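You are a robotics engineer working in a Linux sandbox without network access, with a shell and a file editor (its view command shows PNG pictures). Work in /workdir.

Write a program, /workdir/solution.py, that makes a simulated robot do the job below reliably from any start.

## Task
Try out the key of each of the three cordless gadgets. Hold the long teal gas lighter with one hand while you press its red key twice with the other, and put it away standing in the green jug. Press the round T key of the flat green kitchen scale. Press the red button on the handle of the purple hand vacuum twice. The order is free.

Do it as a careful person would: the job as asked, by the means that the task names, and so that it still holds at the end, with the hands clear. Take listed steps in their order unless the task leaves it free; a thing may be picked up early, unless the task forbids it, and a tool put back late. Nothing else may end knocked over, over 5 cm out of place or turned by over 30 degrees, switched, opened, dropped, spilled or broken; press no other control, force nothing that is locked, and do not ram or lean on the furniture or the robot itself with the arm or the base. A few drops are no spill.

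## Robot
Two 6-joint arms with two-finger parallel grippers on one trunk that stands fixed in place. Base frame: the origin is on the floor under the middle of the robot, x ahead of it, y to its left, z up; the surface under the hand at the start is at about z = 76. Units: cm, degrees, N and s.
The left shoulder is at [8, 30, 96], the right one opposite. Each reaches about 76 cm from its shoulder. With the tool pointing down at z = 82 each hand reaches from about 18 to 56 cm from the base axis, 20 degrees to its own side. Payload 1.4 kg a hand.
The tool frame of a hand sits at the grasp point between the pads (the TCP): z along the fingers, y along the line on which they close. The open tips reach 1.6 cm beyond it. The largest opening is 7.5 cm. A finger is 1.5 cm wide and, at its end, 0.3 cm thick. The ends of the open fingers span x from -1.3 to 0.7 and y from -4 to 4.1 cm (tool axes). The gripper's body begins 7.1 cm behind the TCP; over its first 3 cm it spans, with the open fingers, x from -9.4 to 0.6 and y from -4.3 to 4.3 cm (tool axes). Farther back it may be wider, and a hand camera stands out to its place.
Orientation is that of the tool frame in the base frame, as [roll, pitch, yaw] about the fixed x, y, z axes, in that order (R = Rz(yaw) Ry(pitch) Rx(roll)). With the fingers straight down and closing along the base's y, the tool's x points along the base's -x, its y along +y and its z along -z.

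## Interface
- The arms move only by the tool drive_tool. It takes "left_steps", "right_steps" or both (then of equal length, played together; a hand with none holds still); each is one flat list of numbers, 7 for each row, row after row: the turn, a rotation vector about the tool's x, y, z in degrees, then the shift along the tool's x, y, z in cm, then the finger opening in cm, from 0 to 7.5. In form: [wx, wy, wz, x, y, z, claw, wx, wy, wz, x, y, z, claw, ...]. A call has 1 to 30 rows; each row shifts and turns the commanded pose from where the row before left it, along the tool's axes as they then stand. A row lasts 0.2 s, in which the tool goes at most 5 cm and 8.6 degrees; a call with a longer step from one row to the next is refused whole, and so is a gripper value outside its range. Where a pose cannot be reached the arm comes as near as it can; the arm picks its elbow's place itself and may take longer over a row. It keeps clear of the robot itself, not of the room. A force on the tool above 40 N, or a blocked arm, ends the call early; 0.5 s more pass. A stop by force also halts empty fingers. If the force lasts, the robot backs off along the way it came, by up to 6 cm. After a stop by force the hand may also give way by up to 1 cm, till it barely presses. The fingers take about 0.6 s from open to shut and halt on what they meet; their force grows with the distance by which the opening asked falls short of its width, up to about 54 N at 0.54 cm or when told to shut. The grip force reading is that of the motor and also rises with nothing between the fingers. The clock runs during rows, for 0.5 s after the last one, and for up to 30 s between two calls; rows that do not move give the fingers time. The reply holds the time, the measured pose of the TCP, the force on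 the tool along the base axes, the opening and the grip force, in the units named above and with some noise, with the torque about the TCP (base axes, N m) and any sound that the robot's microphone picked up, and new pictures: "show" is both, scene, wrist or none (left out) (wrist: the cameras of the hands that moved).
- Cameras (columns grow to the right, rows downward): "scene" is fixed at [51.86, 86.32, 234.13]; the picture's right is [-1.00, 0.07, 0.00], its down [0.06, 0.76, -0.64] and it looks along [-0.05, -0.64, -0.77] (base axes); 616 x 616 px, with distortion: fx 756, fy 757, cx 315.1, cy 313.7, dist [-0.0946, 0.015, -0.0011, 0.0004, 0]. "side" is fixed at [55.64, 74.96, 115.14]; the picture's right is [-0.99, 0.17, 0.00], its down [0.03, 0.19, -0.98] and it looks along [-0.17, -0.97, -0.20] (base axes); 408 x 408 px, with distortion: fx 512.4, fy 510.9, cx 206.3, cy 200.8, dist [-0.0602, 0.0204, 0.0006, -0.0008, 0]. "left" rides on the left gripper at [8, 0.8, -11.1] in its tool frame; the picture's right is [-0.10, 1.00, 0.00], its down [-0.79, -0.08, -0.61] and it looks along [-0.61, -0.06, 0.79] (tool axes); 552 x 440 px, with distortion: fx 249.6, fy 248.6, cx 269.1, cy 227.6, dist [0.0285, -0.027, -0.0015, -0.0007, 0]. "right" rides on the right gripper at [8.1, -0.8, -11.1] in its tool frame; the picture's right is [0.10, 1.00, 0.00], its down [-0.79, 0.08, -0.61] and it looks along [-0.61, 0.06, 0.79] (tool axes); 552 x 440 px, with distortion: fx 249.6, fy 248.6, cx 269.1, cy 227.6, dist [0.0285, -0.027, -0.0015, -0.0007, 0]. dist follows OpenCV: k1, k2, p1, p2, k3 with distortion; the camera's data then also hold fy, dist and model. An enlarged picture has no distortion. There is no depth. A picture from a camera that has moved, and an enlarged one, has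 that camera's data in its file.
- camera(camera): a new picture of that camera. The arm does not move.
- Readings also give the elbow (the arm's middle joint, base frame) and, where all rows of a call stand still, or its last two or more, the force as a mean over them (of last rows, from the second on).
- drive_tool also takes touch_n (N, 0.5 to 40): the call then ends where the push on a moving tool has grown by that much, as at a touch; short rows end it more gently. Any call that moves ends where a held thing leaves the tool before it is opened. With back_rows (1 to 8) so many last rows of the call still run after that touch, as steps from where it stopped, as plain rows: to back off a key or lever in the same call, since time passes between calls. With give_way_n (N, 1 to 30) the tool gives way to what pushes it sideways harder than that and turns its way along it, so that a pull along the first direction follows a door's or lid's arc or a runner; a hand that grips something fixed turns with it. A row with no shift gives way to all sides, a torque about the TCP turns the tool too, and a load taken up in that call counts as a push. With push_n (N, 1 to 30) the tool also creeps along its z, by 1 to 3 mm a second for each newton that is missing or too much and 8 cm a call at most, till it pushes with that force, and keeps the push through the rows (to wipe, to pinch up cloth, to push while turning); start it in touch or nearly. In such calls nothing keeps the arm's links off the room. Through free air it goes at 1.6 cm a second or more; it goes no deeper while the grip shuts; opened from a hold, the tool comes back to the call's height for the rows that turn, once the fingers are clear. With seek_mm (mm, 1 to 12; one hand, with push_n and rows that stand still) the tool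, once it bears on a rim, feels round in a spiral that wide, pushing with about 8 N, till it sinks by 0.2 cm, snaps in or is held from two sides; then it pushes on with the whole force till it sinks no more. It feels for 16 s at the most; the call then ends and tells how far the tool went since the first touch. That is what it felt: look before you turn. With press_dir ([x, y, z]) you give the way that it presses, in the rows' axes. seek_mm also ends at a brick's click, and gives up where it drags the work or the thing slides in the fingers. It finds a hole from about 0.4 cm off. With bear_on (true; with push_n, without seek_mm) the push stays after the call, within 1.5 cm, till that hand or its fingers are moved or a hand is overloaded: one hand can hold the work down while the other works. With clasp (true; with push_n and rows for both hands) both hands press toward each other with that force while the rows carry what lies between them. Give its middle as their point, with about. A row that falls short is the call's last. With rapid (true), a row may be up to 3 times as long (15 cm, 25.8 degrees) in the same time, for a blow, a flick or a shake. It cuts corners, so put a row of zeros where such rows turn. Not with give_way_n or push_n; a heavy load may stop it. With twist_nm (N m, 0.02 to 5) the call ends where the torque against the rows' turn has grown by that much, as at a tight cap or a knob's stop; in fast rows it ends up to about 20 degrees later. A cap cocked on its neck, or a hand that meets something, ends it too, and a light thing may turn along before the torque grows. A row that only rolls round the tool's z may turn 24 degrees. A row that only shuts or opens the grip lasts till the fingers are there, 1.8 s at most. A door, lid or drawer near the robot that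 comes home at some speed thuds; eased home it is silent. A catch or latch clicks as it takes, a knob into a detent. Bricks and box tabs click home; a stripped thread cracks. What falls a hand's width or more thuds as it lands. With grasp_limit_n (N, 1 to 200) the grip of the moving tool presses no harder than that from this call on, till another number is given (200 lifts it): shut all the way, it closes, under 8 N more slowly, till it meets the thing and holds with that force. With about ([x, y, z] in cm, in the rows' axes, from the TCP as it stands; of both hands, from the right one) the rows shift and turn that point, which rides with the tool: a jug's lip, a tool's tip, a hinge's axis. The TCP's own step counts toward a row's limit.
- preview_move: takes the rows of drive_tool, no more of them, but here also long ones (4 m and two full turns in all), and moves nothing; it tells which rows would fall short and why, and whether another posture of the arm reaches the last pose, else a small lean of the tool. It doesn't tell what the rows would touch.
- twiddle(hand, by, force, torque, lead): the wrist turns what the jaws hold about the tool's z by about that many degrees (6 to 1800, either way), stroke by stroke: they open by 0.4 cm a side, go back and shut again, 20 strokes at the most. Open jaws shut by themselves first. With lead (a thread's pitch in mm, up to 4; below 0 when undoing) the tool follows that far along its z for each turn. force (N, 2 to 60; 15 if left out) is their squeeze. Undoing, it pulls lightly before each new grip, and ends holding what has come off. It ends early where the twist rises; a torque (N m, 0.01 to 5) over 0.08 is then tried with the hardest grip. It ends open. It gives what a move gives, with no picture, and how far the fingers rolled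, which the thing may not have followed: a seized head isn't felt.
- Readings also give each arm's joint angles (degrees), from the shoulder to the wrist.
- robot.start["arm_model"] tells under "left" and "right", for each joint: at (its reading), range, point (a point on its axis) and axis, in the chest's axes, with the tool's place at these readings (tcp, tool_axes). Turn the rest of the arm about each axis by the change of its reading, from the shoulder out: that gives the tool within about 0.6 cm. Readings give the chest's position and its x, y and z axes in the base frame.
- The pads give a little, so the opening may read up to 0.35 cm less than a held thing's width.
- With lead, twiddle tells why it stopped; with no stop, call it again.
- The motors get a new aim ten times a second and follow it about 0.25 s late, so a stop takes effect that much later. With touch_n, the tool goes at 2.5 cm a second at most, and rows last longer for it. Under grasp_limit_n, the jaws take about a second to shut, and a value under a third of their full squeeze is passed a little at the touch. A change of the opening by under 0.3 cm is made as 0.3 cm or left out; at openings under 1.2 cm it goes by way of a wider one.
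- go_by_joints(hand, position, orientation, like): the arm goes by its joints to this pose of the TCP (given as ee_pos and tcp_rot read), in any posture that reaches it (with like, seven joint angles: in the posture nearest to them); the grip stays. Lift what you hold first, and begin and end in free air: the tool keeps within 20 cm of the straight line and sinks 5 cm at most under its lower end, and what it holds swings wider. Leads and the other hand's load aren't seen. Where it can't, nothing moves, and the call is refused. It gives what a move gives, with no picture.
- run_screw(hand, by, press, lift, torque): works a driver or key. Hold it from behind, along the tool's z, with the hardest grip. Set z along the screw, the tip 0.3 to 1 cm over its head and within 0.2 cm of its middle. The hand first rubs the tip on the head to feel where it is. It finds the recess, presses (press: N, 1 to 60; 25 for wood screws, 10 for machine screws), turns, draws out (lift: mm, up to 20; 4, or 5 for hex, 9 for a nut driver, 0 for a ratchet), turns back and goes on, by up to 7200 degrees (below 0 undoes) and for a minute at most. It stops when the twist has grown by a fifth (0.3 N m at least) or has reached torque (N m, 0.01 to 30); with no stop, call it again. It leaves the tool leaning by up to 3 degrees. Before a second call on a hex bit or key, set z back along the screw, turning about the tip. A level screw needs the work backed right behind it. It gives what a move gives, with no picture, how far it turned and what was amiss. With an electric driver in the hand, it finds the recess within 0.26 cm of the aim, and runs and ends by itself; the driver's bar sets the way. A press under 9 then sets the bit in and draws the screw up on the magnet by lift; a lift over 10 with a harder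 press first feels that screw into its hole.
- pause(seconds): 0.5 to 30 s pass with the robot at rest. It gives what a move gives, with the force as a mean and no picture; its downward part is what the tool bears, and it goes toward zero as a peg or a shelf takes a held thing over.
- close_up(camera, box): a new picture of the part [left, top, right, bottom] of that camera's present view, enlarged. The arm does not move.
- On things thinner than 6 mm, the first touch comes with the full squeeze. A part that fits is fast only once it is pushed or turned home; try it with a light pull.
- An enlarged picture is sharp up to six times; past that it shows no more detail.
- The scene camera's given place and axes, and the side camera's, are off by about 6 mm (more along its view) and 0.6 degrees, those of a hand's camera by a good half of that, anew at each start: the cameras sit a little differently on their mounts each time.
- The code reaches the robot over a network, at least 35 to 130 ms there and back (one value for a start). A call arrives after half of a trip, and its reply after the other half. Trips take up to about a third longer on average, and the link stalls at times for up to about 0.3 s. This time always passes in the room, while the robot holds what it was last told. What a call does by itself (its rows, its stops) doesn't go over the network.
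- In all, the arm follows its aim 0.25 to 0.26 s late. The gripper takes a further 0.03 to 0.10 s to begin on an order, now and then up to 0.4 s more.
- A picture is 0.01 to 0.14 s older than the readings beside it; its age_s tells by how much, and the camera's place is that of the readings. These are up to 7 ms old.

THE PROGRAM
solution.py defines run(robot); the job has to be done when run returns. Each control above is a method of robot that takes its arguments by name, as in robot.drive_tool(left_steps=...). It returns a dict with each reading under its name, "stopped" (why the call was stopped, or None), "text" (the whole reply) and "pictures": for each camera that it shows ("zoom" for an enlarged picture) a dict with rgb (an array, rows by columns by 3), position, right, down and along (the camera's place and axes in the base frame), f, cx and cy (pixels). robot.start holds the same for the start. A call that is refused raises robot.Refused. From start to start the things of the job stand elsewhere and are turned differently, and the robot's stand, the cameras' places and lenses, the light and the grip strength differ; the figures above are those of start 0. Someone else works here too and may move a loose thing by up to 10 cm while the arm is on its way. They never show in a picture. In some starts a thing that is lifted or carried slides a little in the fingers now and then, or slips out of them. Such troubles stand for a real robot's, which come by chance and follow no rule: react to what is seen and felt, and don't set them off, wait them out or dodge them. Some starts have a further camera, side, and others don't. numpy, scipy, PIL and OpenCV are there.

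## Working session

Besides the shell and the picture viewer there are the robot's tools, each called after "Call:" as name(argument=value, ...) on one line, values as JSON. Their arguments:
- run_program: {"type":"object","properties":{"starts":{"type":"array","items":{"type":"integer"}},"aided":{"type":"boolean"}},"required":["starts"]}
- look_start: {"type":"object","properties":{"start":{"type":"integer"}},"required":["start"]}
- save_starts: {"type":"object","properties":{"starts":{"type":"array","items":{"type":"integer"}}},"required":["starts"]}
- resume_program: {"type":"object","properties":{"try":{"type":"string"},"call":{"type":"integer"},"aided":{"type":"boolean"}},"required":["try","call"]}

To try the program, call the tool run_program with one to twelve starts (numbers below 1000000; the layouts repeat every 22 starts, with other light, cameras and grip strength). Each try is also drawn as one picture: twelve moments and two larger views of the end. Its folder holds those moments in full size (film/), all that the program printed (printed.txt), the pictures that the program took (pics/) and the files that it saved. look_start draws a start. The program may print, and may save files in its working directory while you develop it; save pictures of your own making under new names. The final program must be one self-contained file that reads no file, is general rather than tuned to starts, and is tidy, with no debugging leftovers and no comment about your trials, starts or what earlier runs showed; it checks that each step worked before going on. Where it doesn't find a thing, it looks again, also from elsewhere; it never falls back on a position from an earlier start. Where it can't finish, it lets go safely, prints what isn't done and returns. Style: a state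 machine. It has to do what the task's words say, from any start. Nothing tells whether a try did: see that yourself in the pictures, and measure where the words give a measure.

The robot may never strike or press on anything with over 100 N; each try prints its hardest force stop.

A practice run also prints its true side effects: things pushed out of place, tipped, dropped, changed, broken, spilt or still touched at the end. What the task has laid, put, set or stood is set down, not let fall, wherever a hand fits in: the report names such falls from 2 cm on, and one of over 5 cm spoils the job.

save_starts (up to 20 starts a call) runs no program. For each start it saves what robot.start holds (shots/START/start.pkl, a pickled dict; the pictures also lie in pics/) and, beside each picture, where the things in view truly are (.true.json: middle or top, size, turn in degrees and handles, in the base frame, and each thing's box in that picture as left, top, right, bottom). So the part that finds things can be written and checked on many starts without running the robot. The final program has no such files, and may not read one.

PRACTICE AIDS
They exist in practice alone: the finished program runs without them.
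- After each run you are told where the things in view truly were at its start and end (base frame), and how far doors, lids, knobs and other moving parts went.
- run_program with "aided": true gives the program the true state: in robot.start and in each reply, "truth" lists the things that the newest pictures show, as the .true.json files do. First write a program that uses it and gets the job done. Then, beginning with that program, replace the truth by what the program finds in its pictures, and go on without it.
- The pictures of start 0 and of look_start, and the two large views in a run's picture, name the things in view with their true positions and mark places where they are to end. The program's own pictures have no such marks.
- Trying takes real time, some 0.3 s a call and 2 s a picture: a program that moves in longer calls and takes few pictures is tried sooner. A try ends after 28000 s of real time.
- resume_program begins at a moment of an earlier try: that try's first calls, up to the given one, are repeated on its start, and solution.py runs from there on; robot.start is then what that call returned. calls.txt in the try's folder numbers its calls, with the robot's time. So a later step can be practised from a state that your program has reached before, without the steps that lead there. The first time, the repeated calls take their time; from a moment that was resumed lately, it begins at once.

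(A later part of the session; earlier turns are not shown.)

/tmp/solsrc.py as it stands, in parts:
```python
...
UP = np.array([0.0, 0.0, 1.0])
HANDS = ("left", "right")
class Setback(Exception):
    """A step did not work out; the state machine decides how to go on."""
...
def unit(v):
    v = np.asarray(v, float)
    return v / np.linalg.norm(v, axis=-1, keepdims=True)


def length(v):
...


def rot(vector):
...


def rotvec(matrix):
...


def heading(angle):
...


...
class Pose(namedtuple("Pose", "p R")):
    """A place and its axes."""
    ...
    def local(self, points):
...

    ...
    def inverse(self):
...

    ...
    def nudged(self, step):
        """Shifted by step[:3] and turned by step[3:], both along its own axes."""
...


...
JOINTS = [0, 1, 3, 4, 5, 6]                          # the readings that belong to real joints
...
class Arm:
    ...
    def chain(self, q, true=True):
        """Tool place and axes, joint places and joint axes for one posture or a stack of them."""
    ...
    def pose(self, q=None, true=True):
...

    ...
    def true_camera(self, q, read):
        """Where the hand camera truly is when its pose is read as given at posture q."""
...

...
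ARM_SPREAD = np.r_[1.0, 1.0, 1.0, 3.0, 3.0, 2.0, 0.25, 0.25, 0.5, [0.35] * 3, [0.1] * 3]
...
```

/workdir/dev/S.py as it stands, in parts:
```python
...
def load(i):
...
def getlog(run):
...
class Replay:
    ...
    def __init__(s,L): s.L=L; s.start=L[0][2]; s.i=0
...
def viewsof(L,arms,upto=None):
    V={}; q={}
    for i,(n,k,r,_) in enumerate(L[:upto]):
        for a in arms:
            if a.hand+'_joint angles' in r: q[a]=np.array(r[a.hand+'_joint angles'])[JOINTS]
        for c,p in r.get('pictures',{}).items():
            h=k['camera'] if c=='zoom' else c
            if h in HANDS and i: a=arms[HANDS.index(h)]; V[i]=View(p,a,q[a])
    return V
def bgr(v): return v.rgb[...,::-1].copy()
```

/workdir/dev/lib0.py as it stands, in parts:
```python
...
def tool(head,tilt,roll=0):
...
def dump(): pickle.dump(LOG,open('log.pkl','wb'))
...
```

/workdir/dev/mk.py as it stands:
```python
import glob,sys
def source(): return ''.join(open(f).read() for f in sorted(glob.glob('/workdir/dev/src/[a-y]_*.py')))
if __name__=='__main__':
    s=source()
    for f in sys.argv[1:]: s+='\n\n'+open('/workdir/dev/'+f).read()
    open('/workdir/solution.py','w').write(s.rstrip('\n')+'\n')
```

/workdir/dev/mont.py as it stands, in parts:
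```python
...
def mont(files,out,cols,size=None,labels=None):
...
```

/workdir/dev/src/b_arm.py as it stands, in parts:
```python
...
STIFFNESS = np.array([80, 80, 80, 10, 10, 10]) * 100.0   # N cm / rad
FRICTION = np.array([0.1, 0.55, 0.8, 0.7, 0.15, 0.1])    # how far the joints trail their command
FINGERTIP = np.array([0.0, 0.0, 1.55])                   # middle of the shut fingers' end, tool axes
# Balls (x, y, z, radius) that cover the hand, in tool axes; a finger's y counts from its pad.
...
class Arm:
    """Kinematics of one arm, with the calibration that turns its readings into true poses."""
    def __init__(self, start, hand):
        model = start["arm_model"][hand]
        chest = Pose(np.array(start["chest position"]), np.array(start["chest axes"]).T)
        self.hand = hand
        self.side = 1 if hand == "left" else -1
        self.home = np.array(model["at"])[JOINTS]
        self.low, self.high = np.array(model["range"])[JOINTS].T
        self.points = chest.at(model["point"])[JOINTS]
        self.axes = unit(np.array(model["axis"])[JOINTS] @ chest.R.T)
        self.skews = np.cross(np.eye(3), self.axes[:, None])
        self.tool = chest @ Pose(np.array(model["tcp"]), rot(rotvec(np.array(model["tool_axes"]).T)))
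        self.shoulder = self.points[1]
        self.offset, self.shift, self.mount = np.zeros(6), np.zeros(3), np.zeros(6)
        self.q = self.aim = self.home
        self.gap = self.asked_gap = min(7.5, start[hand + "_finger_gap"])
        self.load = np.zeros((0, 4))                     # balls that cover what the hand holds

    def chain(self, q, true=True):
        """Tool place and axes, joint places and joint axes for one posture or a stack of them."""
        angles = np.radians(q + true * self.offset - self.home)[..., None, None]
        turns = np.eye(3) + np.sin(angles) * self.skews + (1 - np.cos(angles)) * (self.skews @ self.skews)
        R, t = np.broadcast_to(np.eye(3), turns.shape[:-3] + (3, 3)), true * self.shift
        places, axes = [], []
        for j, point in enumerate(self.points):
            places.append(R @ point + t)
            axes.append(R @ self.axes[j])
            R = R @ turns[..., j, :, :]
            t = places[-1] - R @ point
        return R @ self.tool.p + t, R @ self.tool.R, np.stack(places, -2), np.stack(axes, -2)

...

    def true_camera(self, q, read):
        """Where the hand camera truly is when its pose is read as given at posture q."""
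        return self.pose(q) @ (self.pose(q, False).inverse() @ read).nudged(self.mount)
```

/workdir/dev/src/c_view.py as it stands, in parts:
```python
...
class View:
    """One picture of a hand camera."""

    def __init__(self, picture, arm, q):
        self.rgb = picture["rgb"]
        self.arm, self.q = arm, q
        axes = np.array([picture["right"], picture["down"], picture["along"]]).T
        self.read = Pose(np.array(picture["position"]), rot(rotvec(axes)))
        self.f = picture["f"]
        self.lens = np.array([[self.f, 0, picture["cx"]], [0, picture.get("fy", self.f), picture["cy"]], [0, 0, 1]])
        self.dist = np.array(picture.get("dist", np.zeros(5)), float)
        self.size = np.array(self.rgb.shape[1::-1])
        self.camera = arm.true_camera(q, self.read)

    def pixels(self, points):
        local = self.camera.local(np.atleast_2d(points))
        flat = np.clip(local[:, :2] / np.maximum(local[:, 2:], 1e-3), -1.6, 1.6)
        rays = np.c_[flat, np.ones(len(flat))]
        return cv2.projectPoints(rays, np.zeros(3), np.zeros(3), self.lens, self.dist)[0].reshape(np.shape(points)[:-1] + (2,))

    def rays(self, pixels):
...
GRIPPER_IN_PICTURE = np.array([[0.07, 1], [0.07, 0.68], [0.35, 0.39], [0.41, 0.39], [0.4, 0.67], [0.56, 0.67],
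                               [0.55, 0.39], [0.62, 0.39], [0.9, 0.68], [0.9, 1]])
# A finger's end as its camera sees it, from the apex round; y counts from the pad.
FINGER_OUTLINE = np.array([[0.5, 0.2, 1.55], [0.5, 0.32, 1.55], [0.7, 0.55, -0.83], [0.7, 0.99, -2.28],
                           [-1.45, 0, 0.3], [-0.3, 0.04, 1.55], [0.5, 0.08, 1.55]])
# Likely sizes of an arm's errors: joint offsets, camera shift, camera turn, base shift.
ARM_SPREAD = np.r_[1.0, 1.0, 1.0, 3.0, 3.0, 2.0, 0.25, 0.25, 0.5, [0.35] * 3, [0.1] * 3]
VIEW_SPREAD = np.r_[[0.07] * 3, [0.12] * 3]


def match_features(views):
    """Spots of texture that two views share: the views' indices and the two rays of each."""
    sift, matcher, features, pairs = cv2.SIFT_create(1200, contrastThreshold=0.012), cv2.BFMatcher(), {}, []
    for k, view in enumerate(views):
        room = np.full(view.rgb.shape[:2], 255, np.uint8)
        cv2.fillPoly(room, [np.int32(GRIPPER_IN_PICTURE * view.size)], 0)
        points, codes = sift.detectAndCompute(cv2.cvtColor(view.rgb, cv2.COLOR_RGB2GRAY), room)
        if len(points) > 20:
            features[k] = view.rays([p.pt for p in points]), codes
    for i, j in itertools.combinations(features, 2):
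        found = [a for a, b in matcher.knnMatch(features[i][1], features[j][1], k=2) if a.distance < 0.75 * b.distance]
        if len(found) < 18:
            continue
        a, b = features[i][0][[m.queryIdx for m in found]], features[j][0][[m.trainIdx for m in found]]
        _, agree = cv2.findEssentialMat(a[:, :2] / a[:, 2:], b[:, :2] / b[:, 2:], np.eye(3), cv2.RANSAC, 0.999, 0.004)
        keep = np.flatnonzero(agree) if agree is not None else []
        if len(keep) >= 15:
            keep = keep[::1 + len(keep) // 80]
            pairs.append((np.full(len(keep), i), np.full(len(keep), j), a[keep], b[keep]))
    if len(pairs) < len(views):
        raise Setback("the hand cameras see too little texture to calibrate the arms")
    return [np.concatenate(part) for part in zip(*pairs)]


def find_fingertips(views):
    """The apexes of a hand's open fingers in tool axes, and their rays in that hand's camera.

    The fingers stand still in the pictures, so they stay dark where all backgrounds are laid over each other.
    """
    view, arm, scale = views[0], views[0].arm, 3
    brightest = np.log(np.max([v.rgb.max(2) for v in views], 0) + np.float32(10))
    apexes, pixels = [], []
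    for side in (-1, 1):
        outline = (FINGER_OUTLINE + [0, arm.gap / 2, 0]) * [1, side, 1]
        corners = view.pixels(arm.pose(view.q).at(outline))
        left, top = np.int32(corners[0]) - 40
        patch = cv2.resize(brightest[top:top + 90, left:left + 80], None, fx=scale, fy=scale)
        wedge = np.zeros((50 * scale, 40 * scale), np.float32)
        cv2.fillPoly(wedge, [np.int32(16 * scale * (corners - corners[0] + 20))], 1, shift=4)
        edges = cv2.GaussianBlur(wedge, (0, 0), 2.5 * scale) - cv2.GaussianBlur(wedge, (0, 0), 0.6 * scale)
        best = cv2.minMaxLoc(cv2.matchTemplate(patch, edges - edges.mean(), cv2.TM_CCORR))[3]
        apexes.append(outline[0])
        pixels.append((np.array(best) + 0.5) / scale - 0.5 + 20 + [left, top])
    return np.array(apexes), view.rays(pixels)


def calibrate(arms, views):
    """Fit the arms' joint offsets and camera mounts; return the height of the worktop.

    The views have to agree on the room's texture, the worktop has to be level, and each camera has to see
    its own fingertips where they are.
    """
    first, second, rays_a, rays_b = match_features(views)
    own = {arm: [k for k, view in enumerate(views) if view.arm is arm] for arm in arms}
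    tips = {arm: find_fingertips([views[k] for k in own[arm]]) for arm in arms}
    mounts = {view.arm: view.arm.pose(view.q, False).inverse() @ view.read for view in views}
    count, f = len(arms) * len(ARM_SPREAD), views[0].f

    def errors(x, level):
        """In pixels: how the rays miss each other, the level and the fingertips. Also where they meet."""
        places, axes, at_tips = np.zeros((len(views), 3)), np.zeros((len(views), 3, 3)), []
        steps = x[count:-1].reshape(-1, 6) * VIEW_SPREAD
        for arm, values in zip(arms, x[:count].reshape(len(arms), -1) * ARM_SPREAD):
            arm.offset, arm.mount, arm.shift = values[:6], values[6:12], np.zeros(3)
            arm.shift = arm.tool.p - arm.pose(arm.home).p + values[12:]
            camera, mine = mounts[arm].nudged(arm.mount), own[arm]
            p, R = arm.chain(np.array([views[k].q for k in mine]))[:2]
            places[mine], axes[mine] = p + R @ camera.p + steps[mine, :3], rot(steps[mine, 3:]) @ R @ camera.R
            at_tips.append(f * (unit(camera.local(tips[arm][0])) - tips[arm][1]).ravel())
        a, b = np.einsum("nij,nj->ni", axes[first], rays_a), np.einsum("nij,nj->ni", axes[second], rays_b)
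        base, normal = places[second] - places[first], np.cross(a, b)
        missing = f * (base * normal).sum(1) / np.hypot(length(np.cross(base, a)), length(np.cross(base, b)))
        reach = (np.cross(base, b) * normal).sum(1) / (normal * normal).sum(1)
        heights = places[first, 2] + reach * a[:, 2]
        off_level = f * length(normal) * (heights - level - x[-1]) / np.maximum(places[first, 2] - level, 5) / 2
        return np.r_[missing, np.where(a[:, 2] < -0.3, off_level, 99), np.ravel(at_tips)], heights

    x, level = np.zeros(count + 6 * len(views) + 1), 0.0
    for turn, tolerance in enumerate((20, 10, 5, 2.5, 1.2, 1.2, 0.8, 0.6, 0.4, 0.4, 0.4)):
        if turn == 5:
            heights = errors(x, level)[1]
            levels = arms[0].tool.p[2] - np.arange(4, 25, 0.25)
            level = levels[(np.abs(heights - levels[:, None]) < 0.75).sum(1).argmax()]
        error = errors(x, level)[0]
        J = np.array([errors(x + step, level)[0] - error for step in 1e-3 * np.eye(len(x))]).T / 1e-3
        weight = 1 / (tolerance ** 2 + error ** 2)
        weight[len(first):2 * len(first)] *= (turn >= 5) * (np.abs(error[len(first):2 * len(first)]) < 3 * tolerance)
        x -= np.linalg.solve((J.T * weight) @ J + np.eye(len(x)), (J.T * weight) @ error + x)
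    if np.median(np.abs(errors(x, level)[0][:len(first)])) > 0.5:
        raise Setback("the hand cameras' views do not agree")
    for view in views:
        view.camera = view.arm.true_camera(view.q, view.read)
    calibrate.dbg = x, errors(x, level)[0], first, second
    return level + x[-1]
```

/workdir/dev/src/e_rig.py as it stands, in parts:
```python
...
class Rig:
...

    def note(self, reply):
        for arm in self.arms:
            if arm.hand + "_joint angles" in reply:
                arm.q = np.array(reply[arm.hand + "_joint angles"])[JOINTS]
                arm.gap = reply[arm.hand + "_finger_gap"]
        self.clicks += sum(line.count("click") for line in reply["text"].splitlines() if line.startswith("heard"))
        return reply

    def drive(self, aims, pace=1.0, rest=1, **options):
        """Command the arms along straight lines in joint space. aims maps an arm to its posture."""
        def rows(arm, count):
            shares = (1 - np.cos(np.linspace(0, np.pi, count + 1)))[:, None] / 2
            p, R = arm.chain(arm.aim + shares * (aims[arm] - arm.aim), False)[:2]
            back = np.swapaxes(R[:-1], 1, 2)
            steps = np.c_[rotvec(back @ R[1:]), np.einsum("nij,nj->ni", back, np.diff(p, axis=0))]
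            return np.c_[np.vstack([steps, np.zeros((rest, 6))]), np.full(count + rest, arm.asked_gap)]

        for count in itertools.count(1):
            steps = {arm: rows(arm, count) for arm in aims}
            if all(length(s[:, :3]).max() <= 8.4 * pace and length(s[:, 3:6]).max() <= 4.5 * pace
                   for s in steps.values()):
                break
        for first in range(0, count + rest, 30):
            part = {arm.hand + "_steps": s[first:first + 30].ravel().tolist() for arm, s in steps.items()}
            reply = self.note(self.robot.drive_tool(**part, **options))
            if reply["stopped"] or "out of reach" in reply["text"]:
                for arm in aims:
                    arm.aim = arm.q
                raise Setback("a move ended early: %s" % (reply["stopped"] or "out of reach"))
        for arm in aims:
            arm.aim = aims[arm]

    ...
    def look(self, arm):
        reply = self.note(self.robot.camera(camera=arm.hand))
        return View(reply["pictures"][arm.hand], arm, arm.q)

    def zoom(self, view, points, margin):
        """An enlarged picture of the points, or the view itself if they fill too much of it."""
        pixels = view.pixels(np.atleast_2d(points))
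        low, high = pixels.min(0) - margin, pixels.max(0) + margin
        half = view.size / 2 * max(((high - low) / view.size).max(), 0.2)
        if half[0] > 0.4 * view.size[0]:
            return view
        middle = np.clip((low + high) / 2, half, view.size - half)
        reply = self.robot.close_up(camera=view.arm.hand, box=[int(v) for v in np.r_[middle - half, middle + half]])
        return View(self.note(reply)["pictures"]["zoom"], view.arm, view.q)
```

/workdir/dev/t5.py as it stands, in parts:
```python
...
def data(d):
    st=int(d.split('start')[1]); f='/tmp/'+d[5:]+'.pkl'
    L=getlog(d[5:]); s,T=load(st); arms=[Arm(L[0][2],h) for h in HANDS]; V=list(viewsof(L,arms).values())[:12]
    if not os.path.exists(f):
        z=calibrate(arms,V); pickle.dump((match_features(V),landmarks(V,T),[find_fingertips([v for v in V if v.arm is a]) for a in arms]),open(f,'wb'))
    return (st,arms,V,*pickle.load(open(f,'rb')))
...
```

View /workdir/dev/m1.png

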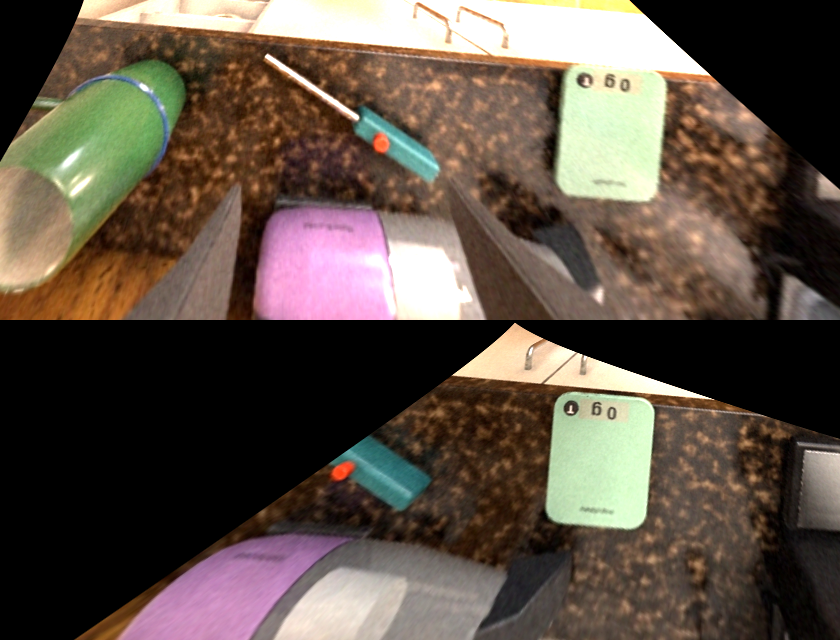

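```bash
cd /workdir; python3 - <<'EOF'
s=open('dev/src/c_view.py').read()
a=s.index("def match_features"); b=s.index("def find_fingertips")
s=s[:a]+'''def texture(view, level):
    """Spots of texture as (rays, descriptors): those of the picture, and those of its plan view of the level."""
    sift = cv2.SIFT_create(1200, contrastThreshold=0.012)
    grey = cv2.cvtColor(view.rgb, cv2.COLOR_RGB2GRAY)
    room = cv2.fillPoly(np.full_like(grey, 255), [np.int32(GRIPPER_IN_PICTURE * view.size)], 0)
    grid = np.stack(np.meshgrid(np.arange(0, 45, 1 / 7), np.arange(-40, 40, 1 / 7), [level]), -1)[:, :, 0]
    grid[..., :2] += view.camera.p[:2]
    plan = view.pixels(grid).astype(np.float32)
    flat = [cv2.remap(image, plan, None, cv2.INTER_LINEAR) for image in (grey, room)]
    found = []
    for image, mask in ((grey, room), flat):
        spots, codes = sift.detectAndCompute(image, cv2.erode(mask, np.ones((7, 7))))
        pixels = np.array([spot.pt for spot in spots], np.float32).reshape(-1, 1, 2)
        if len(spots) > 20:
            pixels = pixels if image is grey else view.pixels(grid[0, 0] + np.c_[pixels[:, 0] / 7, np.zeros(len(spots))])
        found.append((view.rays(pixels), codes) if len(spots) > 20 else None)
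    return found


def ray_miss(base, a, b):
    """The angle (rad) by which two rays from the ends of base fail to meet."""
    return (base * np.cross(a, b)).sum(-1) / np.hypot(length(np.cross(base, a)), length(np.cross(base, b)))


def match_features(views, level):
    """Spots of texture that two views share: the views' indices and the two rays of each."""
    features, matcher, pairs = [texture(view, level) for view in views], cv2.BFMatcher(), []
    for (i, j), kind in itertools.product(itertools.combinations(range(len(views)), 2), KINDS):
        if features[i][kind] is None or features[j][kind] is None:
            continue
        (a, codes_a), (b, codes_b), one, two = features[i][kind], features[j][kind], views[i].camera, views[j].camera
        best = [m for m, second in matcher.knnMatch(codes_a, codes_b, k=2) if m.distance < 0.75 * second.distance]
        partner = {m.trainIdx: m.queryIdx for m in sorted(best, key=lambda m: -m.distance)}
        a, b = a[list(partner.values())], b[list(partner)]
        likely = np.abs(ray_miss(two.p - one.p, a @ one.R.T, b @ two.R.T)) < 0.1
        a, b = a[likely], b[likely]
        if len(a) >= 18:
            agree = cv2.findEssentialMat(a[:, :2] / a[:, 2:], b[:, :2] / b[:, 2:], np.eye(3), cv2.RANSAC, 0.999, 0.003)[1]
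            keep = np.flatnonzero(agree)
            if len(keep) >= max(15, len(a) / 2):
                keep = keep[::1 + len(keep) // 50]
                pairs.append((np.full(len(keep), i), np.full(len(keep), j), a[keep], b[keep]))
    if len(pairs) < len(views):
        raise Setback("the hand cameras see too little texture to calibrate the arms")
    return [np.concatenate(part) for part in zip(*pairs)]


KINDS = (0, 1)
'''+s[b:]
s=s.replace("first, second, rays_a, rays_b = match_features(views)","level = arms[0].tool.p[2] - 12.0\n    first, second, rays_a, rays_b = match_features(views, level)")
s=s.replace("missing = f * (base * normal).sum(1) / np.hypot(length(np.cross(base, a)), length(np.cross(base, b)))\n        ","")
s=s.replace("np.r_[missing, np.where","np.r_[f * ray_miss(base, a, b), np.where")
s=s.replace("x, level = np.zeros(count + 6 * len(views) + 1), 0.0","x = np.zeros(count + 6 * len(views) + 1)")
s=s.replace("0.25, 0.25, 0.5, [0.35]","0.25, 0.25, 0.7, [0.35]")
s=s.replace('''        local = self.camera.local(np.atleast_2d(points))
        flat = np.clip(local[:, :2] / np.maximum(local[:, 2:], 1e-3), -1.6, 1.6)
        rays = np.c_[flat, np.ones(len(flat))]
        return cv2.projectPoints(rays, np.zeros(3), np.zeros(3), self.lens, self.dist)[0].reshape(np.shape(points)[:-1] + (2,))
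''','''        local = self.camera.local(points)
        x, y = np.moveaxis(local[..., :2] / np.maximum(local[..., 2:], 1e-3), -1, 0)
        k1, k2, p1, p2, k3 = self.dist
        rr = np.minimum(x * x + y * y, 2.2)
        gain = 1 + rr * (k1 + rr * (k2 + rr * k3)) + 2 * (p1 * y + p2 * x)
        return np.stack([x * gain + p2 * rr, y * gain + p1 * rr], -1) * np.diag(self.lens)[:2] + self.lens[:2, 2]
''')
open('dev/src/c_view.py','w').write(s)
s=open('dev/t5.py').read().replace("match_features(V)","match_features(V,76)"); open('dev/t5.py','w').write(s)
EOF
rm /tmp/007*.pkl; python3 dev/t4.py 007 | sed 's/array//g';  python3 dev/t5.py 007; python3 dev/t6.py 007
```

```text
0 t3.6 z76.18 n 3082 lr 666 viewsd [0.48 0.71 0.66 0.77 0.66 1.16] tip 0.99 ('l', ([-0.02,  0.07,  0.11]), 0.24, 0.18) ('h', ([-0.15,  0.15, -0.05]), 0.2, 0.18)
     [ 0.33  0.05 -0.47 -0.34  1.46  1.63 -0.05  0.2  -0.09 -0.09 -0.06 -0.05] [ 0.08 -0.39 -0.21  5.88  0.23  2.4  -0.03  0.16 -0.89 -0.05 -0.37 -0.28]
10 t3.3 z76.38 n 2640 lr 461 viewsd [0.51 0.73 0.36 0.81 0.52 1.06] tip 0.57 ('l', ([-0.18, -0.09,  0.34]), 0.13, 0.15) ('h', ([-0.49,  0.03,  0.18]), 0.12, 0.17)
     [-0.92  0.22 -0.18  0.93 -3.95 -1.95 -0.27  0.27  0.51 -0.3  -0.01  0.18] [-0.38 -0.7   0.32  0.85 -0.64 -2.35 -0.05  0.01  0.13  0.08  0.39  0.18]
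14 t3.6 z76.30 n 2637 lr 485 viewsd [0.39 0.71 0.33 0.97 0.61 1.24] tip 0.34 ('l', ([-0.11, -0.04,  0.3 ]), 0.16, 0.2) ('h', ([-0.23, -0.02,  0.05]), 0.17, 0.17)
     [-0.07  0.2  -0.11 -0.28 -0.33 -0.35 -0.1   0.17 -0.77  0.09 -0.03 -0.07] [-0.55 -0.7   0.36  0.57 -1.46 -2.11  0.16  0.05  1.14 -0.09  0.21 -0.17]
27 t3.5 z76.24 n 2772 lr 569 viewsd [0.39 0.84 0.39 1.02 0.47 1.12] tip 1.76 ('l', ([-0.16, -0.5 ,  0.15]), 0.16, 0.17) ('h', ([-0.33, -0.42,  0.11]), 0.18, 0.19)
     [ 0.36  0.12 -0.4   0.35  0.01 -2.83  0.27  0.56 -0.48 -0.    0.38 -0.01] [-0.29  0.32 -0.78  2.12 -0.48  1.36  0.12  0.07 -0.53 -0.3  -0.08 -0.13]
3 t3.6 z76.30 n 2554 lr 412 viewsd [0.41 0.53 0.54 1.08 0.58 1.16] tip 1.41 ('l', ([-0.17,  0.03,  0.16]), 0.21, 0.18) ('h', ([-0.37,  0.16,  0.06]), 0.16, 0.14)
     [-0.21  0.25 -0.54 -1.2  -1.22  0.93  0.08 -0.11 -0.    0.21  0.64  0.09] [ 0.18 -0.4  -0.14  0.54  0.31 -3.19 -0.26  0.04 -0.    0.07  0.11  0.07]
31 t3.3 z76.28 n 2682 lr 383 viewsd [0.46 0.73 0.45 0.93 0.48 1.  ] tip 0.47 ('l', ([-0.22,  0.02,  0.27]), 0.14, 0.08) ('h', ([-0.39, -0.01, -0.01]), 0.15, 0.18)
     [ 0.62  0.28  0.06  0.01  2.2  -5.12  0.1   0.04 -1.29  0.09  0.17 -0.05] [-0.46 -0.4  -0.09 -0.13 -1.45  0.4   0.22  0.12  0.46 -0.22  0.43 -0.12]
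0 LM 11 res 0.07 sd [0.2  0.17 0.11 0.08 0.08 0.23] [0.1  0.12 0.09 0.08 0.11 0.23]
10 LM 12 res 0.10 sd [0.16 0.16 0.11 0.09 0.1  0.22] [0.11 0.12 0.09 0.09 0.12 0.22]
14 LM 12 res 0.07 sd [0.23 0.2  0.12 0.1  0.09 0.27] [0.11 0.14 0.09 0.09 0.11 0.27]
27 LM 11 res 0.13 sd [0.15 0.15 0.11 0.08 0.08 0.16] [0.09 0.1  0.08 0.08 0.09 0.16]
3 LM 11 res 0.11 sd [0.23 0.2  0.13 0.1  0.09 0.26] [0.11 0.14 0.09 0.08 0.11 0.25]
31 LM 12 res 0.17 sd [0.14 0.15 0.12 0.11 0.1  0.17] [0.11 0.1  0.08 0.09 0.12 0.17]
0 l chi 63.6 dq [ 0.42  0.28 -0.26 -0.87  1.29  1.27] m [-0.11  0.24 -0.25] sh [-0.42  0.3   0.05] tie [-0.47 -0.03  0.13]
0 r chi 54.0 dq [-0.2  -0.2  -0.3   5.7   0.38  2.66] m [-0.1   0.19 -0.99] sh [ 1.9  -0.04 -0.5 ] tie [ 2.17  0.01 -0.75]
10 l chi 65.7 dq [-1.23  0.35 -0.05  0.64 -3.97 -2.45] m [-0.33  0.22  0.43] sh [0.03 0.55 0.03] tie [0.27 0.24 0.1 ]
10 r chi 44.7 dq [-0.26 -0.6   0.9   0.06 -0.66 -2.4 ] m [-0.08  0.02  0.05] sh [ 0.28 -0.12  0.11] tie [ 0.44  0.14 -0.02]
14 l chi 89.6 dq [-0.24  0.36  0.32 -0.75 -0.13 -0.49] m [-0.01  0.22 -0.91] sh [-0.33  0.23  0.49] tie [-0.09 -0.14  0.37]
14 r chi 65.9 dq [-0.51 -0.6   0.05  0.5  -1.46 -2.49] m [0.24 0.04 1.04] sh [-0.01  0.04 -0.22] tie [ 0.15  0.07 -0.35]
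27 l chi 62.7 dq [ 0.19  0.05 -0.04  0.12  0.15 -2.63] m [ 0.31  0.48 -0.61] sh [-0.   -0.01 -0.15] tie [ 0.03 -0.14  0.01]
27 r chi 73.2 dq [-0.22  0.02 -0.49  2.12 -0.46  1.63] m [ 0.11  0.06 -0.63] sh [ 0.57 -0.21 -0.2 ] tie [ 0.3  -0.68 -0.24]
3 l chi 60.0 dq [-0.29  0.33 -0.49 -1.39 -1.27  0.77] m [ 0.04 -0.1  -0.12] sh [-0.63  0.57  0.02] tie [-0.81  0.25  0.11]
3 r chi 60.0 dq [-0.15 -0.12 -0.13  0.22  0.35 -3.36] m [-0.28 -0.02 -0.09] sh [-0.15  0.34  0.11] tie [ 0.17  0.34 -0.15]
31 l chi 76.8 dq [ 0.4   0.41  0.41 -0.55  2.2  -5.33] m [ 0.17  0.07 -1.35] sh [-0.27 -0.42  0.4 ] tie [ 0.02 -0.81  0.37]
31 r chi 46.2 dq [-0.41 -0.24 -0.   -0.65 -1.49  0.15] m [0.25 0.11 0.4 ] sh [-0.49 -0.36  0.04] tie [-0.31 -0.2  -0.09]
```

```bash
cd /workdir; cat > dev/t8.py <<'EOF'
from t5 import *
D=[]
for d in sorted(glob.glob('runs/'+sys.argv[1]+'*')):
    st,arms,V,_,LM,tp=data(d); C,H=pickle.load(open('/tmp/ba_'+d[5:]+'.pkl','rb')); Sg=np.linalg.inv(H); L=getlog(d[5:])
    Q={a:[np.array(r[a.hand+'_joint angles'])[JOINTS] for n,k,r,_ in L[1:20] if n=='drive_tool'] for a in arms}
    for ai,a in enumerate(arms):
        idx=[k for k,v in enumerate(V) if v.arm is a]; ii=np.array([6*k+j for k in idx for j in range(6)])
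        W=np.linalg.cholesky(np.linalg.inv(Sg[np.ix_(ii,ii)]+np.diag(np.tile([.04]*3+[.06]*3,6))**2)).T
        q=np.array([V[k].q for k in idx]); p,R,P,A=a.chain(q,False)
        ms=[(1,(P[:,1]+P[:,2])/2,.8),(2,(P[:,2]+P[:,3])/2,.9),(3,P[:,4],.4),(5,p+R@[-4,0,-10],.7),(5,p+R@[8,0,-12],.12)]
        tq=np.array([sum(m*(np.cross(c-P[:,j],-UP)*A[:,j]).sum(1)*.098 for l,c,m in ms if l>=j) for j in range(6)]).T
        D.append((a,[V[k] for k in idx],[C[k] for k in idx],W,tp[ai],tq,np.clip(np.diff(Q[a],axis=0),-1,1)))
print(D[1][5])
def lin(d):
    a,V,C,W,tp,tq,sg=d
    def res(x):
        a.offset,a.mount=x[:6],x[6:12]; a.shift=np.zeros(3); a.shift=a.tool.p-a.pose(a.home).p+x[12:15]; o=[]
        for k,v in enumerate(V):
            a.offset=x[:6]+x[15:21]*tq[k]+x[21:27]*sg[k]+x[27:33]*np.tanh(tq[k]/.03)+x[33:39]*(v.q-a.home)/100+x[39:45]*np.sin(np.radians(v.q))+x[45:51]*np.cos(np.radians(v.q))
            c=a.true_camera(v.q,v.read); o+=[*(c.p-C[k].p),*rotvec(c.R@C[k].R.T)]
        cam=(a.pose(V[0].q,False).inverse()@V[0].read).nudged(a.mount)
        return np.r_[W@o,250*(unit(cam.local(tp[0]+[x[51],0,0]))-tp[1]).ravel()/.7]
    x=np.zeros(52); use=np.r_[np.ones(15),np.zeros(37)]; pr=np.r_[ARM_SPREAD]
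    x[:15]=least_squares(lambda y:np.r_[res(np.r_[y,np.zeros(37)]),y/pr],np.zeros(15)).x
    r=res(x); J=np.array([res(x+s)-r for s in 1e-4*np.eye(52)]).T/1e-4
    return J,r-J@x
LS=[lin(d) for d in D]
def fit(name,common=[],own=[],sd=1):
    n=15+len(own); N=len(LS)*n+len(common); A=[];b=[]
    for k,(J,r) in enumerate(LS):
        M=np.zeros((len(r),N)); M[:,k*n:k*n+n]=J[:,list(range(15))+list(own)]; M[:,len(LS)*n:]=J[:,common]; A.append(M); b.append(r)
    P=np.diag(1/np.r_[np.tile(np.r_[ARM_SPREAD,[sd]*len(own)],len(LS)),[3]*len(common)]); A=np.vstack(A+[P]); b=np.r_[np.concatenate(b),np.zeros(N)]
    x=np.linalg.lstsq(A,-b,rcond=None)[0]; e=A@x+b; ev=e@e+np.linalg.slogdet(A.T@A)[1]-2*np.log(np.diag(P)).sum()
    o=x[:len(LS)*n].reshape(-1,n); print(name,'chi/arm %.0f ev %.0f'%(e@e/len(LS),ev/len(LS)),'common',x[len(LS)*n:],'own sd',o[:,15:].std(0),'mean',o[:,15:].mean(0)); return o
o=fit('base'); fit('apex',[51])
for nm,k,sd in(('sag',15,.5),('dir',21,.15),('tqsign',27,.2),('gain',33,.5),('sin',39,.5),('cos',45,.5)):
    fit(nm,list(range(k,k+6))+[51]); fit(nm+' own',[51],range(k,k+6),sd)
EOF
python3 dev/t8.py 007
```

```text
[[ 0.    6.03  4.28  0.24  0.   -0.  ]
 [ 0.    5.93  4.37  0.65 -0.   -0.  ]
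 [ 0.    5.86  4.88  0.78  0.16 -0.08]
 [ 0.    7.28  4.51  0.44  0.18 -0.05]
 [ 0.    7.49  4.32  0.35 -0.1   0.01]
 [ 0.    8.01  4.51  0.57 -0.    0.  ]]
base chi/arm 98 ev 156 common [] own sd [] mean []
apex chi/arm 97 ev 157 common [0.04] own sd [] mean []
sag chi/arm 87 ev 150 common [-0.    0.03 -0.05  0.28  0.72  0.38  0.09] own sd [] mean []
sag own chi/arm 85 ev 159 common [0.07] own sd [0.   0.02 0.05 0.14 0.35 0.32] mean [-0.    0.03 -0.04  0.24  0.52  0.12]
dir chi/arm 46 ev 111 common [-0.15  0.02  0.07 -0.03 -0.12 -0.03  0.04] own sd [] mean []
dir own chi/arm 42 ev 119 common [0.03] own sd [0.04 0.03 0.05 0.05 0.05 0.02] mean [-0.12  0.03  0.07 -0.   -0.11 -0.03]
tqsign chi/arm 90 ev 153 common [-0.   -0.09 -0.12  0.54  0.11  0.01  0.11] own sd [] mean []
tqsign own chi/arm 87 ev 154 common [0.08] own sd [0.   0.12 0.06 0.06 0.06 0.05] mean [-0.   -0.07  0.    0.06  0.11  0.  ]
gain chi/arm 81 ev 144 common [-0.07  0.8   0.29 -0.34 -0.58 -0.15  0.06] own sd [] mean []
gain own chi/arm 74 ev 144 common [0.05] own sd [0.61 0.21 0.1  0.12 0.27 0.17] mean [-0.02  0.45  0.1  -0.25 -0.46 -0.15]
sin chi/arm 90 ev 153 common [-0.06  0.28  0.11 -0.16 -0.18 -0.13  0.01] own sd [] mean []
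sin own chi/arm 78 ev 150 common [0.02] own sd [0.46 0.21 0.13 0.14 0.25 0.11] mean [ 0.01  0.23  0.07 -0.06 -0.05 -0.13]
cos chi/arm 81 ev 145 common [-0.37 -0.47  0.05  0.41  0.35  0.12  0.13] own sd [] mean []
cos own chi/arm 75 ev 148 common [0.11] own sd [0.36 0.17 0.06 0.18 0.16 0.18] mean [-0.3  -0.4   0.06  0.26  0.33  0.12]
```

```bash
cd /workdir; python3 - <<'EOF'
s=open('dev/t8.py').read()
s=s[:s.index("o=fit('base')")]+'''B=[21,25]
o=fit('dir',B+[51]); print(o.mean(0),o.std(0))
for nm,k,sd in(('sag',15,.5),('tqsign',27,.2),('gain',33,.5),('sin',39,.5),('cos',45,.5)):
    fit(nm,list(range(k,k+6))+B); fit(nm+' own',B,range(k,k+6),sd)
'''
s=s.replace("print(D[1][5])","")
open('dev/t8.py','w').write(s)
EOF
python3 dev/t8.py 007
```

```text
dir chi/arm 50 ev 111 common [-0.15 -0.12  0.01] own sd [] mean []
[-0.15  0.17 -0.46  0.81 -0.39 -1.04  0.05  0.09 -0.19 -0.14  0.02 -0.   -0.04  0.06  0.04] [0.39 0.29 0.32 1.76 1.49 2.26 0.19 0.14 0.65 0.15 0.22 0.19 0.06 0.1  0.06]
sag chi/arm 45 ev 110 common [-0.    0.02 -0.01  0.32  0.03  0.17 -0.15 -0.12] own sd [] mean []
sag own chi/arm 44 ev 119 common [-0.15 -0.12] own sd [0.   0.02 0.04 0.11 0.17 0.12] mean [ 0.    0.02 -0.    0.28  0.02  0.05]
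tqsign chi/arm 48 ev 112 common [-0.    0.2  -0.36  0.93  0.    0.01 -0.15 -0.12] own sd [] mean []
tqsign own chi/arm 48 ev 116 common [-0.15 -0.12] own sd [0.   0.06 0.05 0.05 0.03 0.03] mean [ 0.   -0.04  0.03  0.09  0.    0.01]
gain chi/arm 43 ev 107 common [ 0.49  0.64  0.16 -0.56 -0.   -0.09 -0.15 -0.11] own sd [] mean []
gain own chi/arm 43 ev 114 common [-0.16 -0.11] own sd [0.09 0.18 0.09 0.12 0.11 0.07] mean [ 0.28  0.37  0.05 -0.32 -0.04 -0.08]
sin chi/arm 46 ev 111 common [ 0.19  0.22  0.03  0.02 -0.13 -0.06 -0.15 -0.12] own sd [] mean []
sin own chi/arm 43 ev 116 common [-0.15 -0.12] own sd [0.09 0.15 0.13 0.16 0.28 0.05] mean [ 0.19  0.19  0.01  0.02 -0.07 -0.06]
cos chi/arm 43 ev 108 common [-0.29 -0.24  0.08  0.43  0.04  0.11 -0.15 -0.11] own sd [] mean []
cos own chi/arm 41 ev 115 common [-0.15 -0.11] own sd [0.3  0.1  0.05 0.11 0.06 0.06] mean [-0.23 -0.22  0.07  0.3   0.05  0.1 ]
```

```bash
cd /workdir; python3 - <<'EOF'
s=open('dev/src/b_arm.py').read()
s=s.replace("FINGERTIP =","PLAY = np.array([0.15, 0, 0, 0, 0.12, 0])                # backlash of the joints that bear no weight\nFINGERTIP =",1)
s=s.replace("[0.1, 0.55, 0.8, 0.7, 0.15, 0.1])    #","[0.3, 0.6, 0.5, 0.4, 0.4, 0.35])     #")
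s=s.replace("self.q = self.aim = self.home\n","self.q = self.read_q = self.aim = self.home      # posture, as read, as commanded\n")
a=s.index("    def true_camera")
s=s[:a].rstrip()+"\n\n\n"
s=s.replace("    def chain(",'''    def note(self, reply):
        if self.hand + "_joint angles" in reply:
            self.read_q = np.array(reply[self.hand + "_joint angles"])[JOINTS]
            self.q = np.clip(self.q, self.read_q - PLAY, self.read_q + PLAY)
            self.gap = reply[self.hand + "_finger_gap"]

    def chain(''')
open('dev/src/b_arm.py','w').write(s)
s=open('dev/src/c_view.py').read()
s=s.replace("def __init__(self, picture, arm, q):","def __init__(self, picture, arm):").replace("self.arm, self.q = arm, q","self.arm, self.q = arm, arm.q")
s=s.replace('self.read = Pose(np.array(picture["position"]), rot(rotvec(axes)))','self.mount = arm.pose(arm.read_q, False).inverse() @ Pose(np.array(picture["position"]), rot(rotvec(axes)))')
s=s.replace("        self.camera = arm.true_camera(q, self.read)\n","        self.place()\n\n    def place(self):\n        \"\"\"Work out where the camera truly was, by the arm's present calibration.\"\"\"\n        self.camera = self.arm.pose(self.q) @ self.mount.nudged(self.arm.mount)\n")
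s=s.replace("view.camera = view.arm.true_camera(view.q, view.read)","view.place()")
s=s.replace("    mounts = {view.arm: view.arm.pose(view.q, False).inverse() @ view.read for view in views}\n","")
s=s.replace("camera, mine = mounts[arm].nudged(arm.mount), own[arm]","mine = own[arm]\n            camera = views[mine[0]].mount.nudged(arm.mount)")
s=s.replace("[[0.5, 0.2, 1.55], [0.5, 0.32, 1.55]","[[0.55, 0.2, 1.55], [0.55, 0.32, 1.55]").replace("[0.5, 0.08, 1.55]","[0.55, 0.08, 1.55]")
s=s.replace("VIEW_SPREAD = np.r_[[0.07] * 3, [0.12] * 3]","VIEW_SPREAD = np.r_[[0.05] * 3, [0.08] * 3]").replace("ARM_SPREAD = np.r_[1.0, 1.0, 1.0, 3.0, 3.0, 2.0,","ARM_SPREAD = np.r_[0.5, 0.5, 0.5, 3.0, 3.0, 3.0,")
s=s.replace(", 2), KINDS)",", 2), (0, 1))").replace("KINDS = (0, 1)\n","")
open('dev/src/c_view.py','w').write(s)
s=open('dev/src/e_rig.py').read()
s=s.replace('''            if arm.hand + "_joint angles" in reply:
                arm.q = np.array(reply[arm.hand + "_joint angles"])[JOINTS]
                arm.gap = reply[arm.hand + "_finger_gap"]
''','''            arm.note(reply)
''').replace("[arm.hand], arm, arm.q)","[arm.hand], arm)").replace("view.arm, view.q)","view.arm)").replace("arm.aim = arm.q\n","arm.aim = arm.read_q\n")
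open('dev/src/e_rig.py','w').write(s)
s=open('dev/S.py').read()
s=s.replace("            if a.hand+'_joint angles' in r: q[a]=np.array(r[a.hand+'_joint angles'])[JOINTS]","            a.note(r)").replace("View(p,a,q[a])","View(p,a)")
s+='''
def calibrated(run):
    "log, arms, views, counter; cached"
    import os
    L=getlog(run); arms=[Arm(L[0][2],h) for h in HANDS]; V=viewsof(L,arms); f='/tmp/cal_%s.pkl'%run
    if not os.path.exists(f): z=calibrate(arms,list(V.values())[:12]); pickle.dump((z,[(a.offset,a.mount,a.shift) for a in arms]),open(f,'wb'))
    z,c=pickle.load(open(f,'rb'))
    for a,x in zip(arms,c): a.offset,a.mount,a.shift=x
    for v in V.values(): v.place()
    return L,arms,V,z
def runs(pre): return [(d.split('/')[-1],int(d.split('start')[1])) for d in sorted(glob.glob('/workdir/runs/'+pre+'*'))]
'''
open('dev/S.py','w').write(s)
EOF
python3 dev/t4.py 007 | sed 's/array//g' | grep -v '^   '
cat > dev/t9.py <<'EOF'
from S import *
cls={'gas lighter':(70,110),'jug':(35,85),'kitchen scale':(25,95),'hand vacuum':(125,172),'lighter trigger':(-15,15),'hand vacuum power button':(-15,15)}
R={k:[] for k in cls}
for i in range(40):
    s=pickle.load(open(f'shots/{i}/start.pkl','rb'))
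    for cam in('scene','side','right','left'):
        if cam not in s['pictures']: continue
        hsv=cv2.cvtColor(cv2.GaussianBlur(s['pictures'][cam]['rgb'],(3,3),0.7),cv2.COLOR_RGB2HSV).astype(int)
        for t in json.load(open(f'shots/{i}/pics/000_{cam}.true.json'))['things']:
            if t['name'] in cls and 'box' in t:
                l,u,r,d=[max(0,x) for x in t['box']]; c=hsv[u:d+1,l:r+1].reshape(-1,3).copy(); lo,hi=cls[t['name']]
                if lo<0: c[c[:,0]>90,0]-=180
                c=c[(c[:,0]>=lo)&(c[:,0]<=hi)&(c[:,1]>(140 if lo<0 else 35))&(c[:,2]>25)]
                if len(c)>(25 if lo<0 else 150): R[t['name']].append(np.percentile(c,[10,50,90],axis=0).T.ravel())
for k,v in R.items():
    v=np.array(v); print(k,len(v)); print('  min',np.percentile(v,2,axis=0).astype(int),'med',np.median(v,0).astype(int),'max',np.percentile(v,98,axis=0).astype(int))
EOF
python3 dev/t9.py
```

```text
0 t3.3 z76.05 n 3065 lr 669 viewsd [0.63 0.36 0.75 0.73 0.87 0.65] tip 0.84 ('l', ([ 0.07,  0.04, -0.03]), 0.14, 0.11) ('h', ([-0.12,  0.09, -0.11]), 0.06, 0.11)
10 t3.0 z76.19 n 2687 lr 482 viewsd [0.5  0.47 0.48 0.67 0.72 0.49] tip 0.42 ('l', ([-0.06, -0.11,  0.17]), 0.07, 0.07) ('h', ([-0.24, -0.04,  0.01]), 0.04, 0.08)
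14 t3.2 z76.18 n 2639 lr 502 viewsd [0.56 0.38 0.41 0.94 0.61 0.74] tip 0.28 ('l', ([ 0.02, -0.  ,  0.16]), 0.13, 0.07) ('h', ([-0.13, -0.02, -0.03]), 0.04, 0.06)
27 t3.2 z76.08 n 2785 lr 571 viewsd [0.46 0.47 0.42 1.09 0.51 0.25] tip 1.38 ('l', ([ 0.03, -0.46, -0.07]), 0.15, 0.07) ('h', ([-0.07, -0.43, -0.08]), 0.1, 0.09)
3 t3.3 z76.14 n 2477 lr 419 viewsd [0.61 0.46 0.58 1.15 0.91 0.46] tip 1.16 ('l', ([0.03, 0.05, 0.02]), 0.12, 0.11) ('h', ([-0.19,  0.12, -0.05]), 0.08, 0.09)
31 t3.2 z76.13 n 2661 lr 373 viewsd [0.4  0.44 0.47 1.01 0.63 0.38] tip 0.99 ('l', ([ 0.06, -0.07,  0.11]), 0.11, 0.09) ('h', ([-0.08, -0.03, -0.15]), 0.11, 0.08)
gas lighter 103
  min [74 81 83 49 70 97 29 45 61] med [ 83  88  90  67 110 132  43  65  83] max [ 90  93  94  93 130 155  63  90 124]
jug 119
  min [ 36  42  50  49  78 110  29  39  51] med [ 40  52  60  70 101 128  38  57  74] max [ 48  58  68 100 120 151  65  92 109]
kitchen scale 150
  min [26 37 41 36 38 43 46 84 93] med [ 38  50  55  43  48  54  83 111 127] max [ 56  69  71  57  62  78 112 157 170]
hand vacuum 104
  min [140 143 147  44  59  68  38  62  88] med [151 154 164  56  75  82  60 100 119] max [163 165 169  78  87  94  95 134 168]
lighter trigger 77
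  min [  3   4   5 144 171 198  56  99 133] med [  5   5   6 158 194 217  76 134 161] max [  5   6   8 173 212 231 104 180 216]
hand vacuum power button 52
  min [  2   3   4 152 187 214  46  89 119] med [  3   3   5 167 211 227  63 110 140] max [  3   5  10 184 221 239  91 133 173]
```

```bash
cd /workdir; cat > dev/t10.py <<'EOF'
from S import *
def plane(v,o,a,b,ra,rb,sc,step=2):
    A,B=np.meshgrid(np.arange(*ra,1/sc),np.arange(rb[1],rb[0],-1/sc)); X=o+A[...,None]*a+B[...,None]*b
    im=cv2.remap(bgr(v),v.pixels(X).astype(np.float32),None,cv2.INTER_CUBIC); im=(255*(im/255)**0.7).astype(np.uint8)
    for x in range(-40,40,step):
        for y in range(-40,40,step): cv2.circle(im,(int((x-ra[0])*sc),int((rb[1]-y)*sc)),2 if x*y==0 else 1,(0,255,255) if x*y==0 else (255,255,255),-1)
    return im
if __name__=='__main__':
    L,arms,V,z=calibrated('007_start3'); s,T=load(3); ims=[]
    J=np.array(T['jug']['centre']); J[2]=76; h=heading(T['jug']['yaw']+180)
    ims.append(plane(V[6],J,h,UP,(-8,13),(-2,19),22)); ims.append(plane(V[16],J,h,UP,(-8,13),(-2,19),22))
    B=np.array(T['hand vacuum power button']['centre']); B[2]=76
    ims.append(plane(V[4],B,heading(85),UP,(-13,8),(-2,19),22))
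    K=np.array(T['lighter trigger']['centre']); K[2]=79; u=heading(T['gas lighter']['yaw'])
    ims.append(plane(V[10],K,u,np.cross(UP,u),(-10,11),(-10,11),22))
    mont(ims,'dev/m1.png',4)
EOF
python3 dev/t10.py
```

```text
(no output)
```

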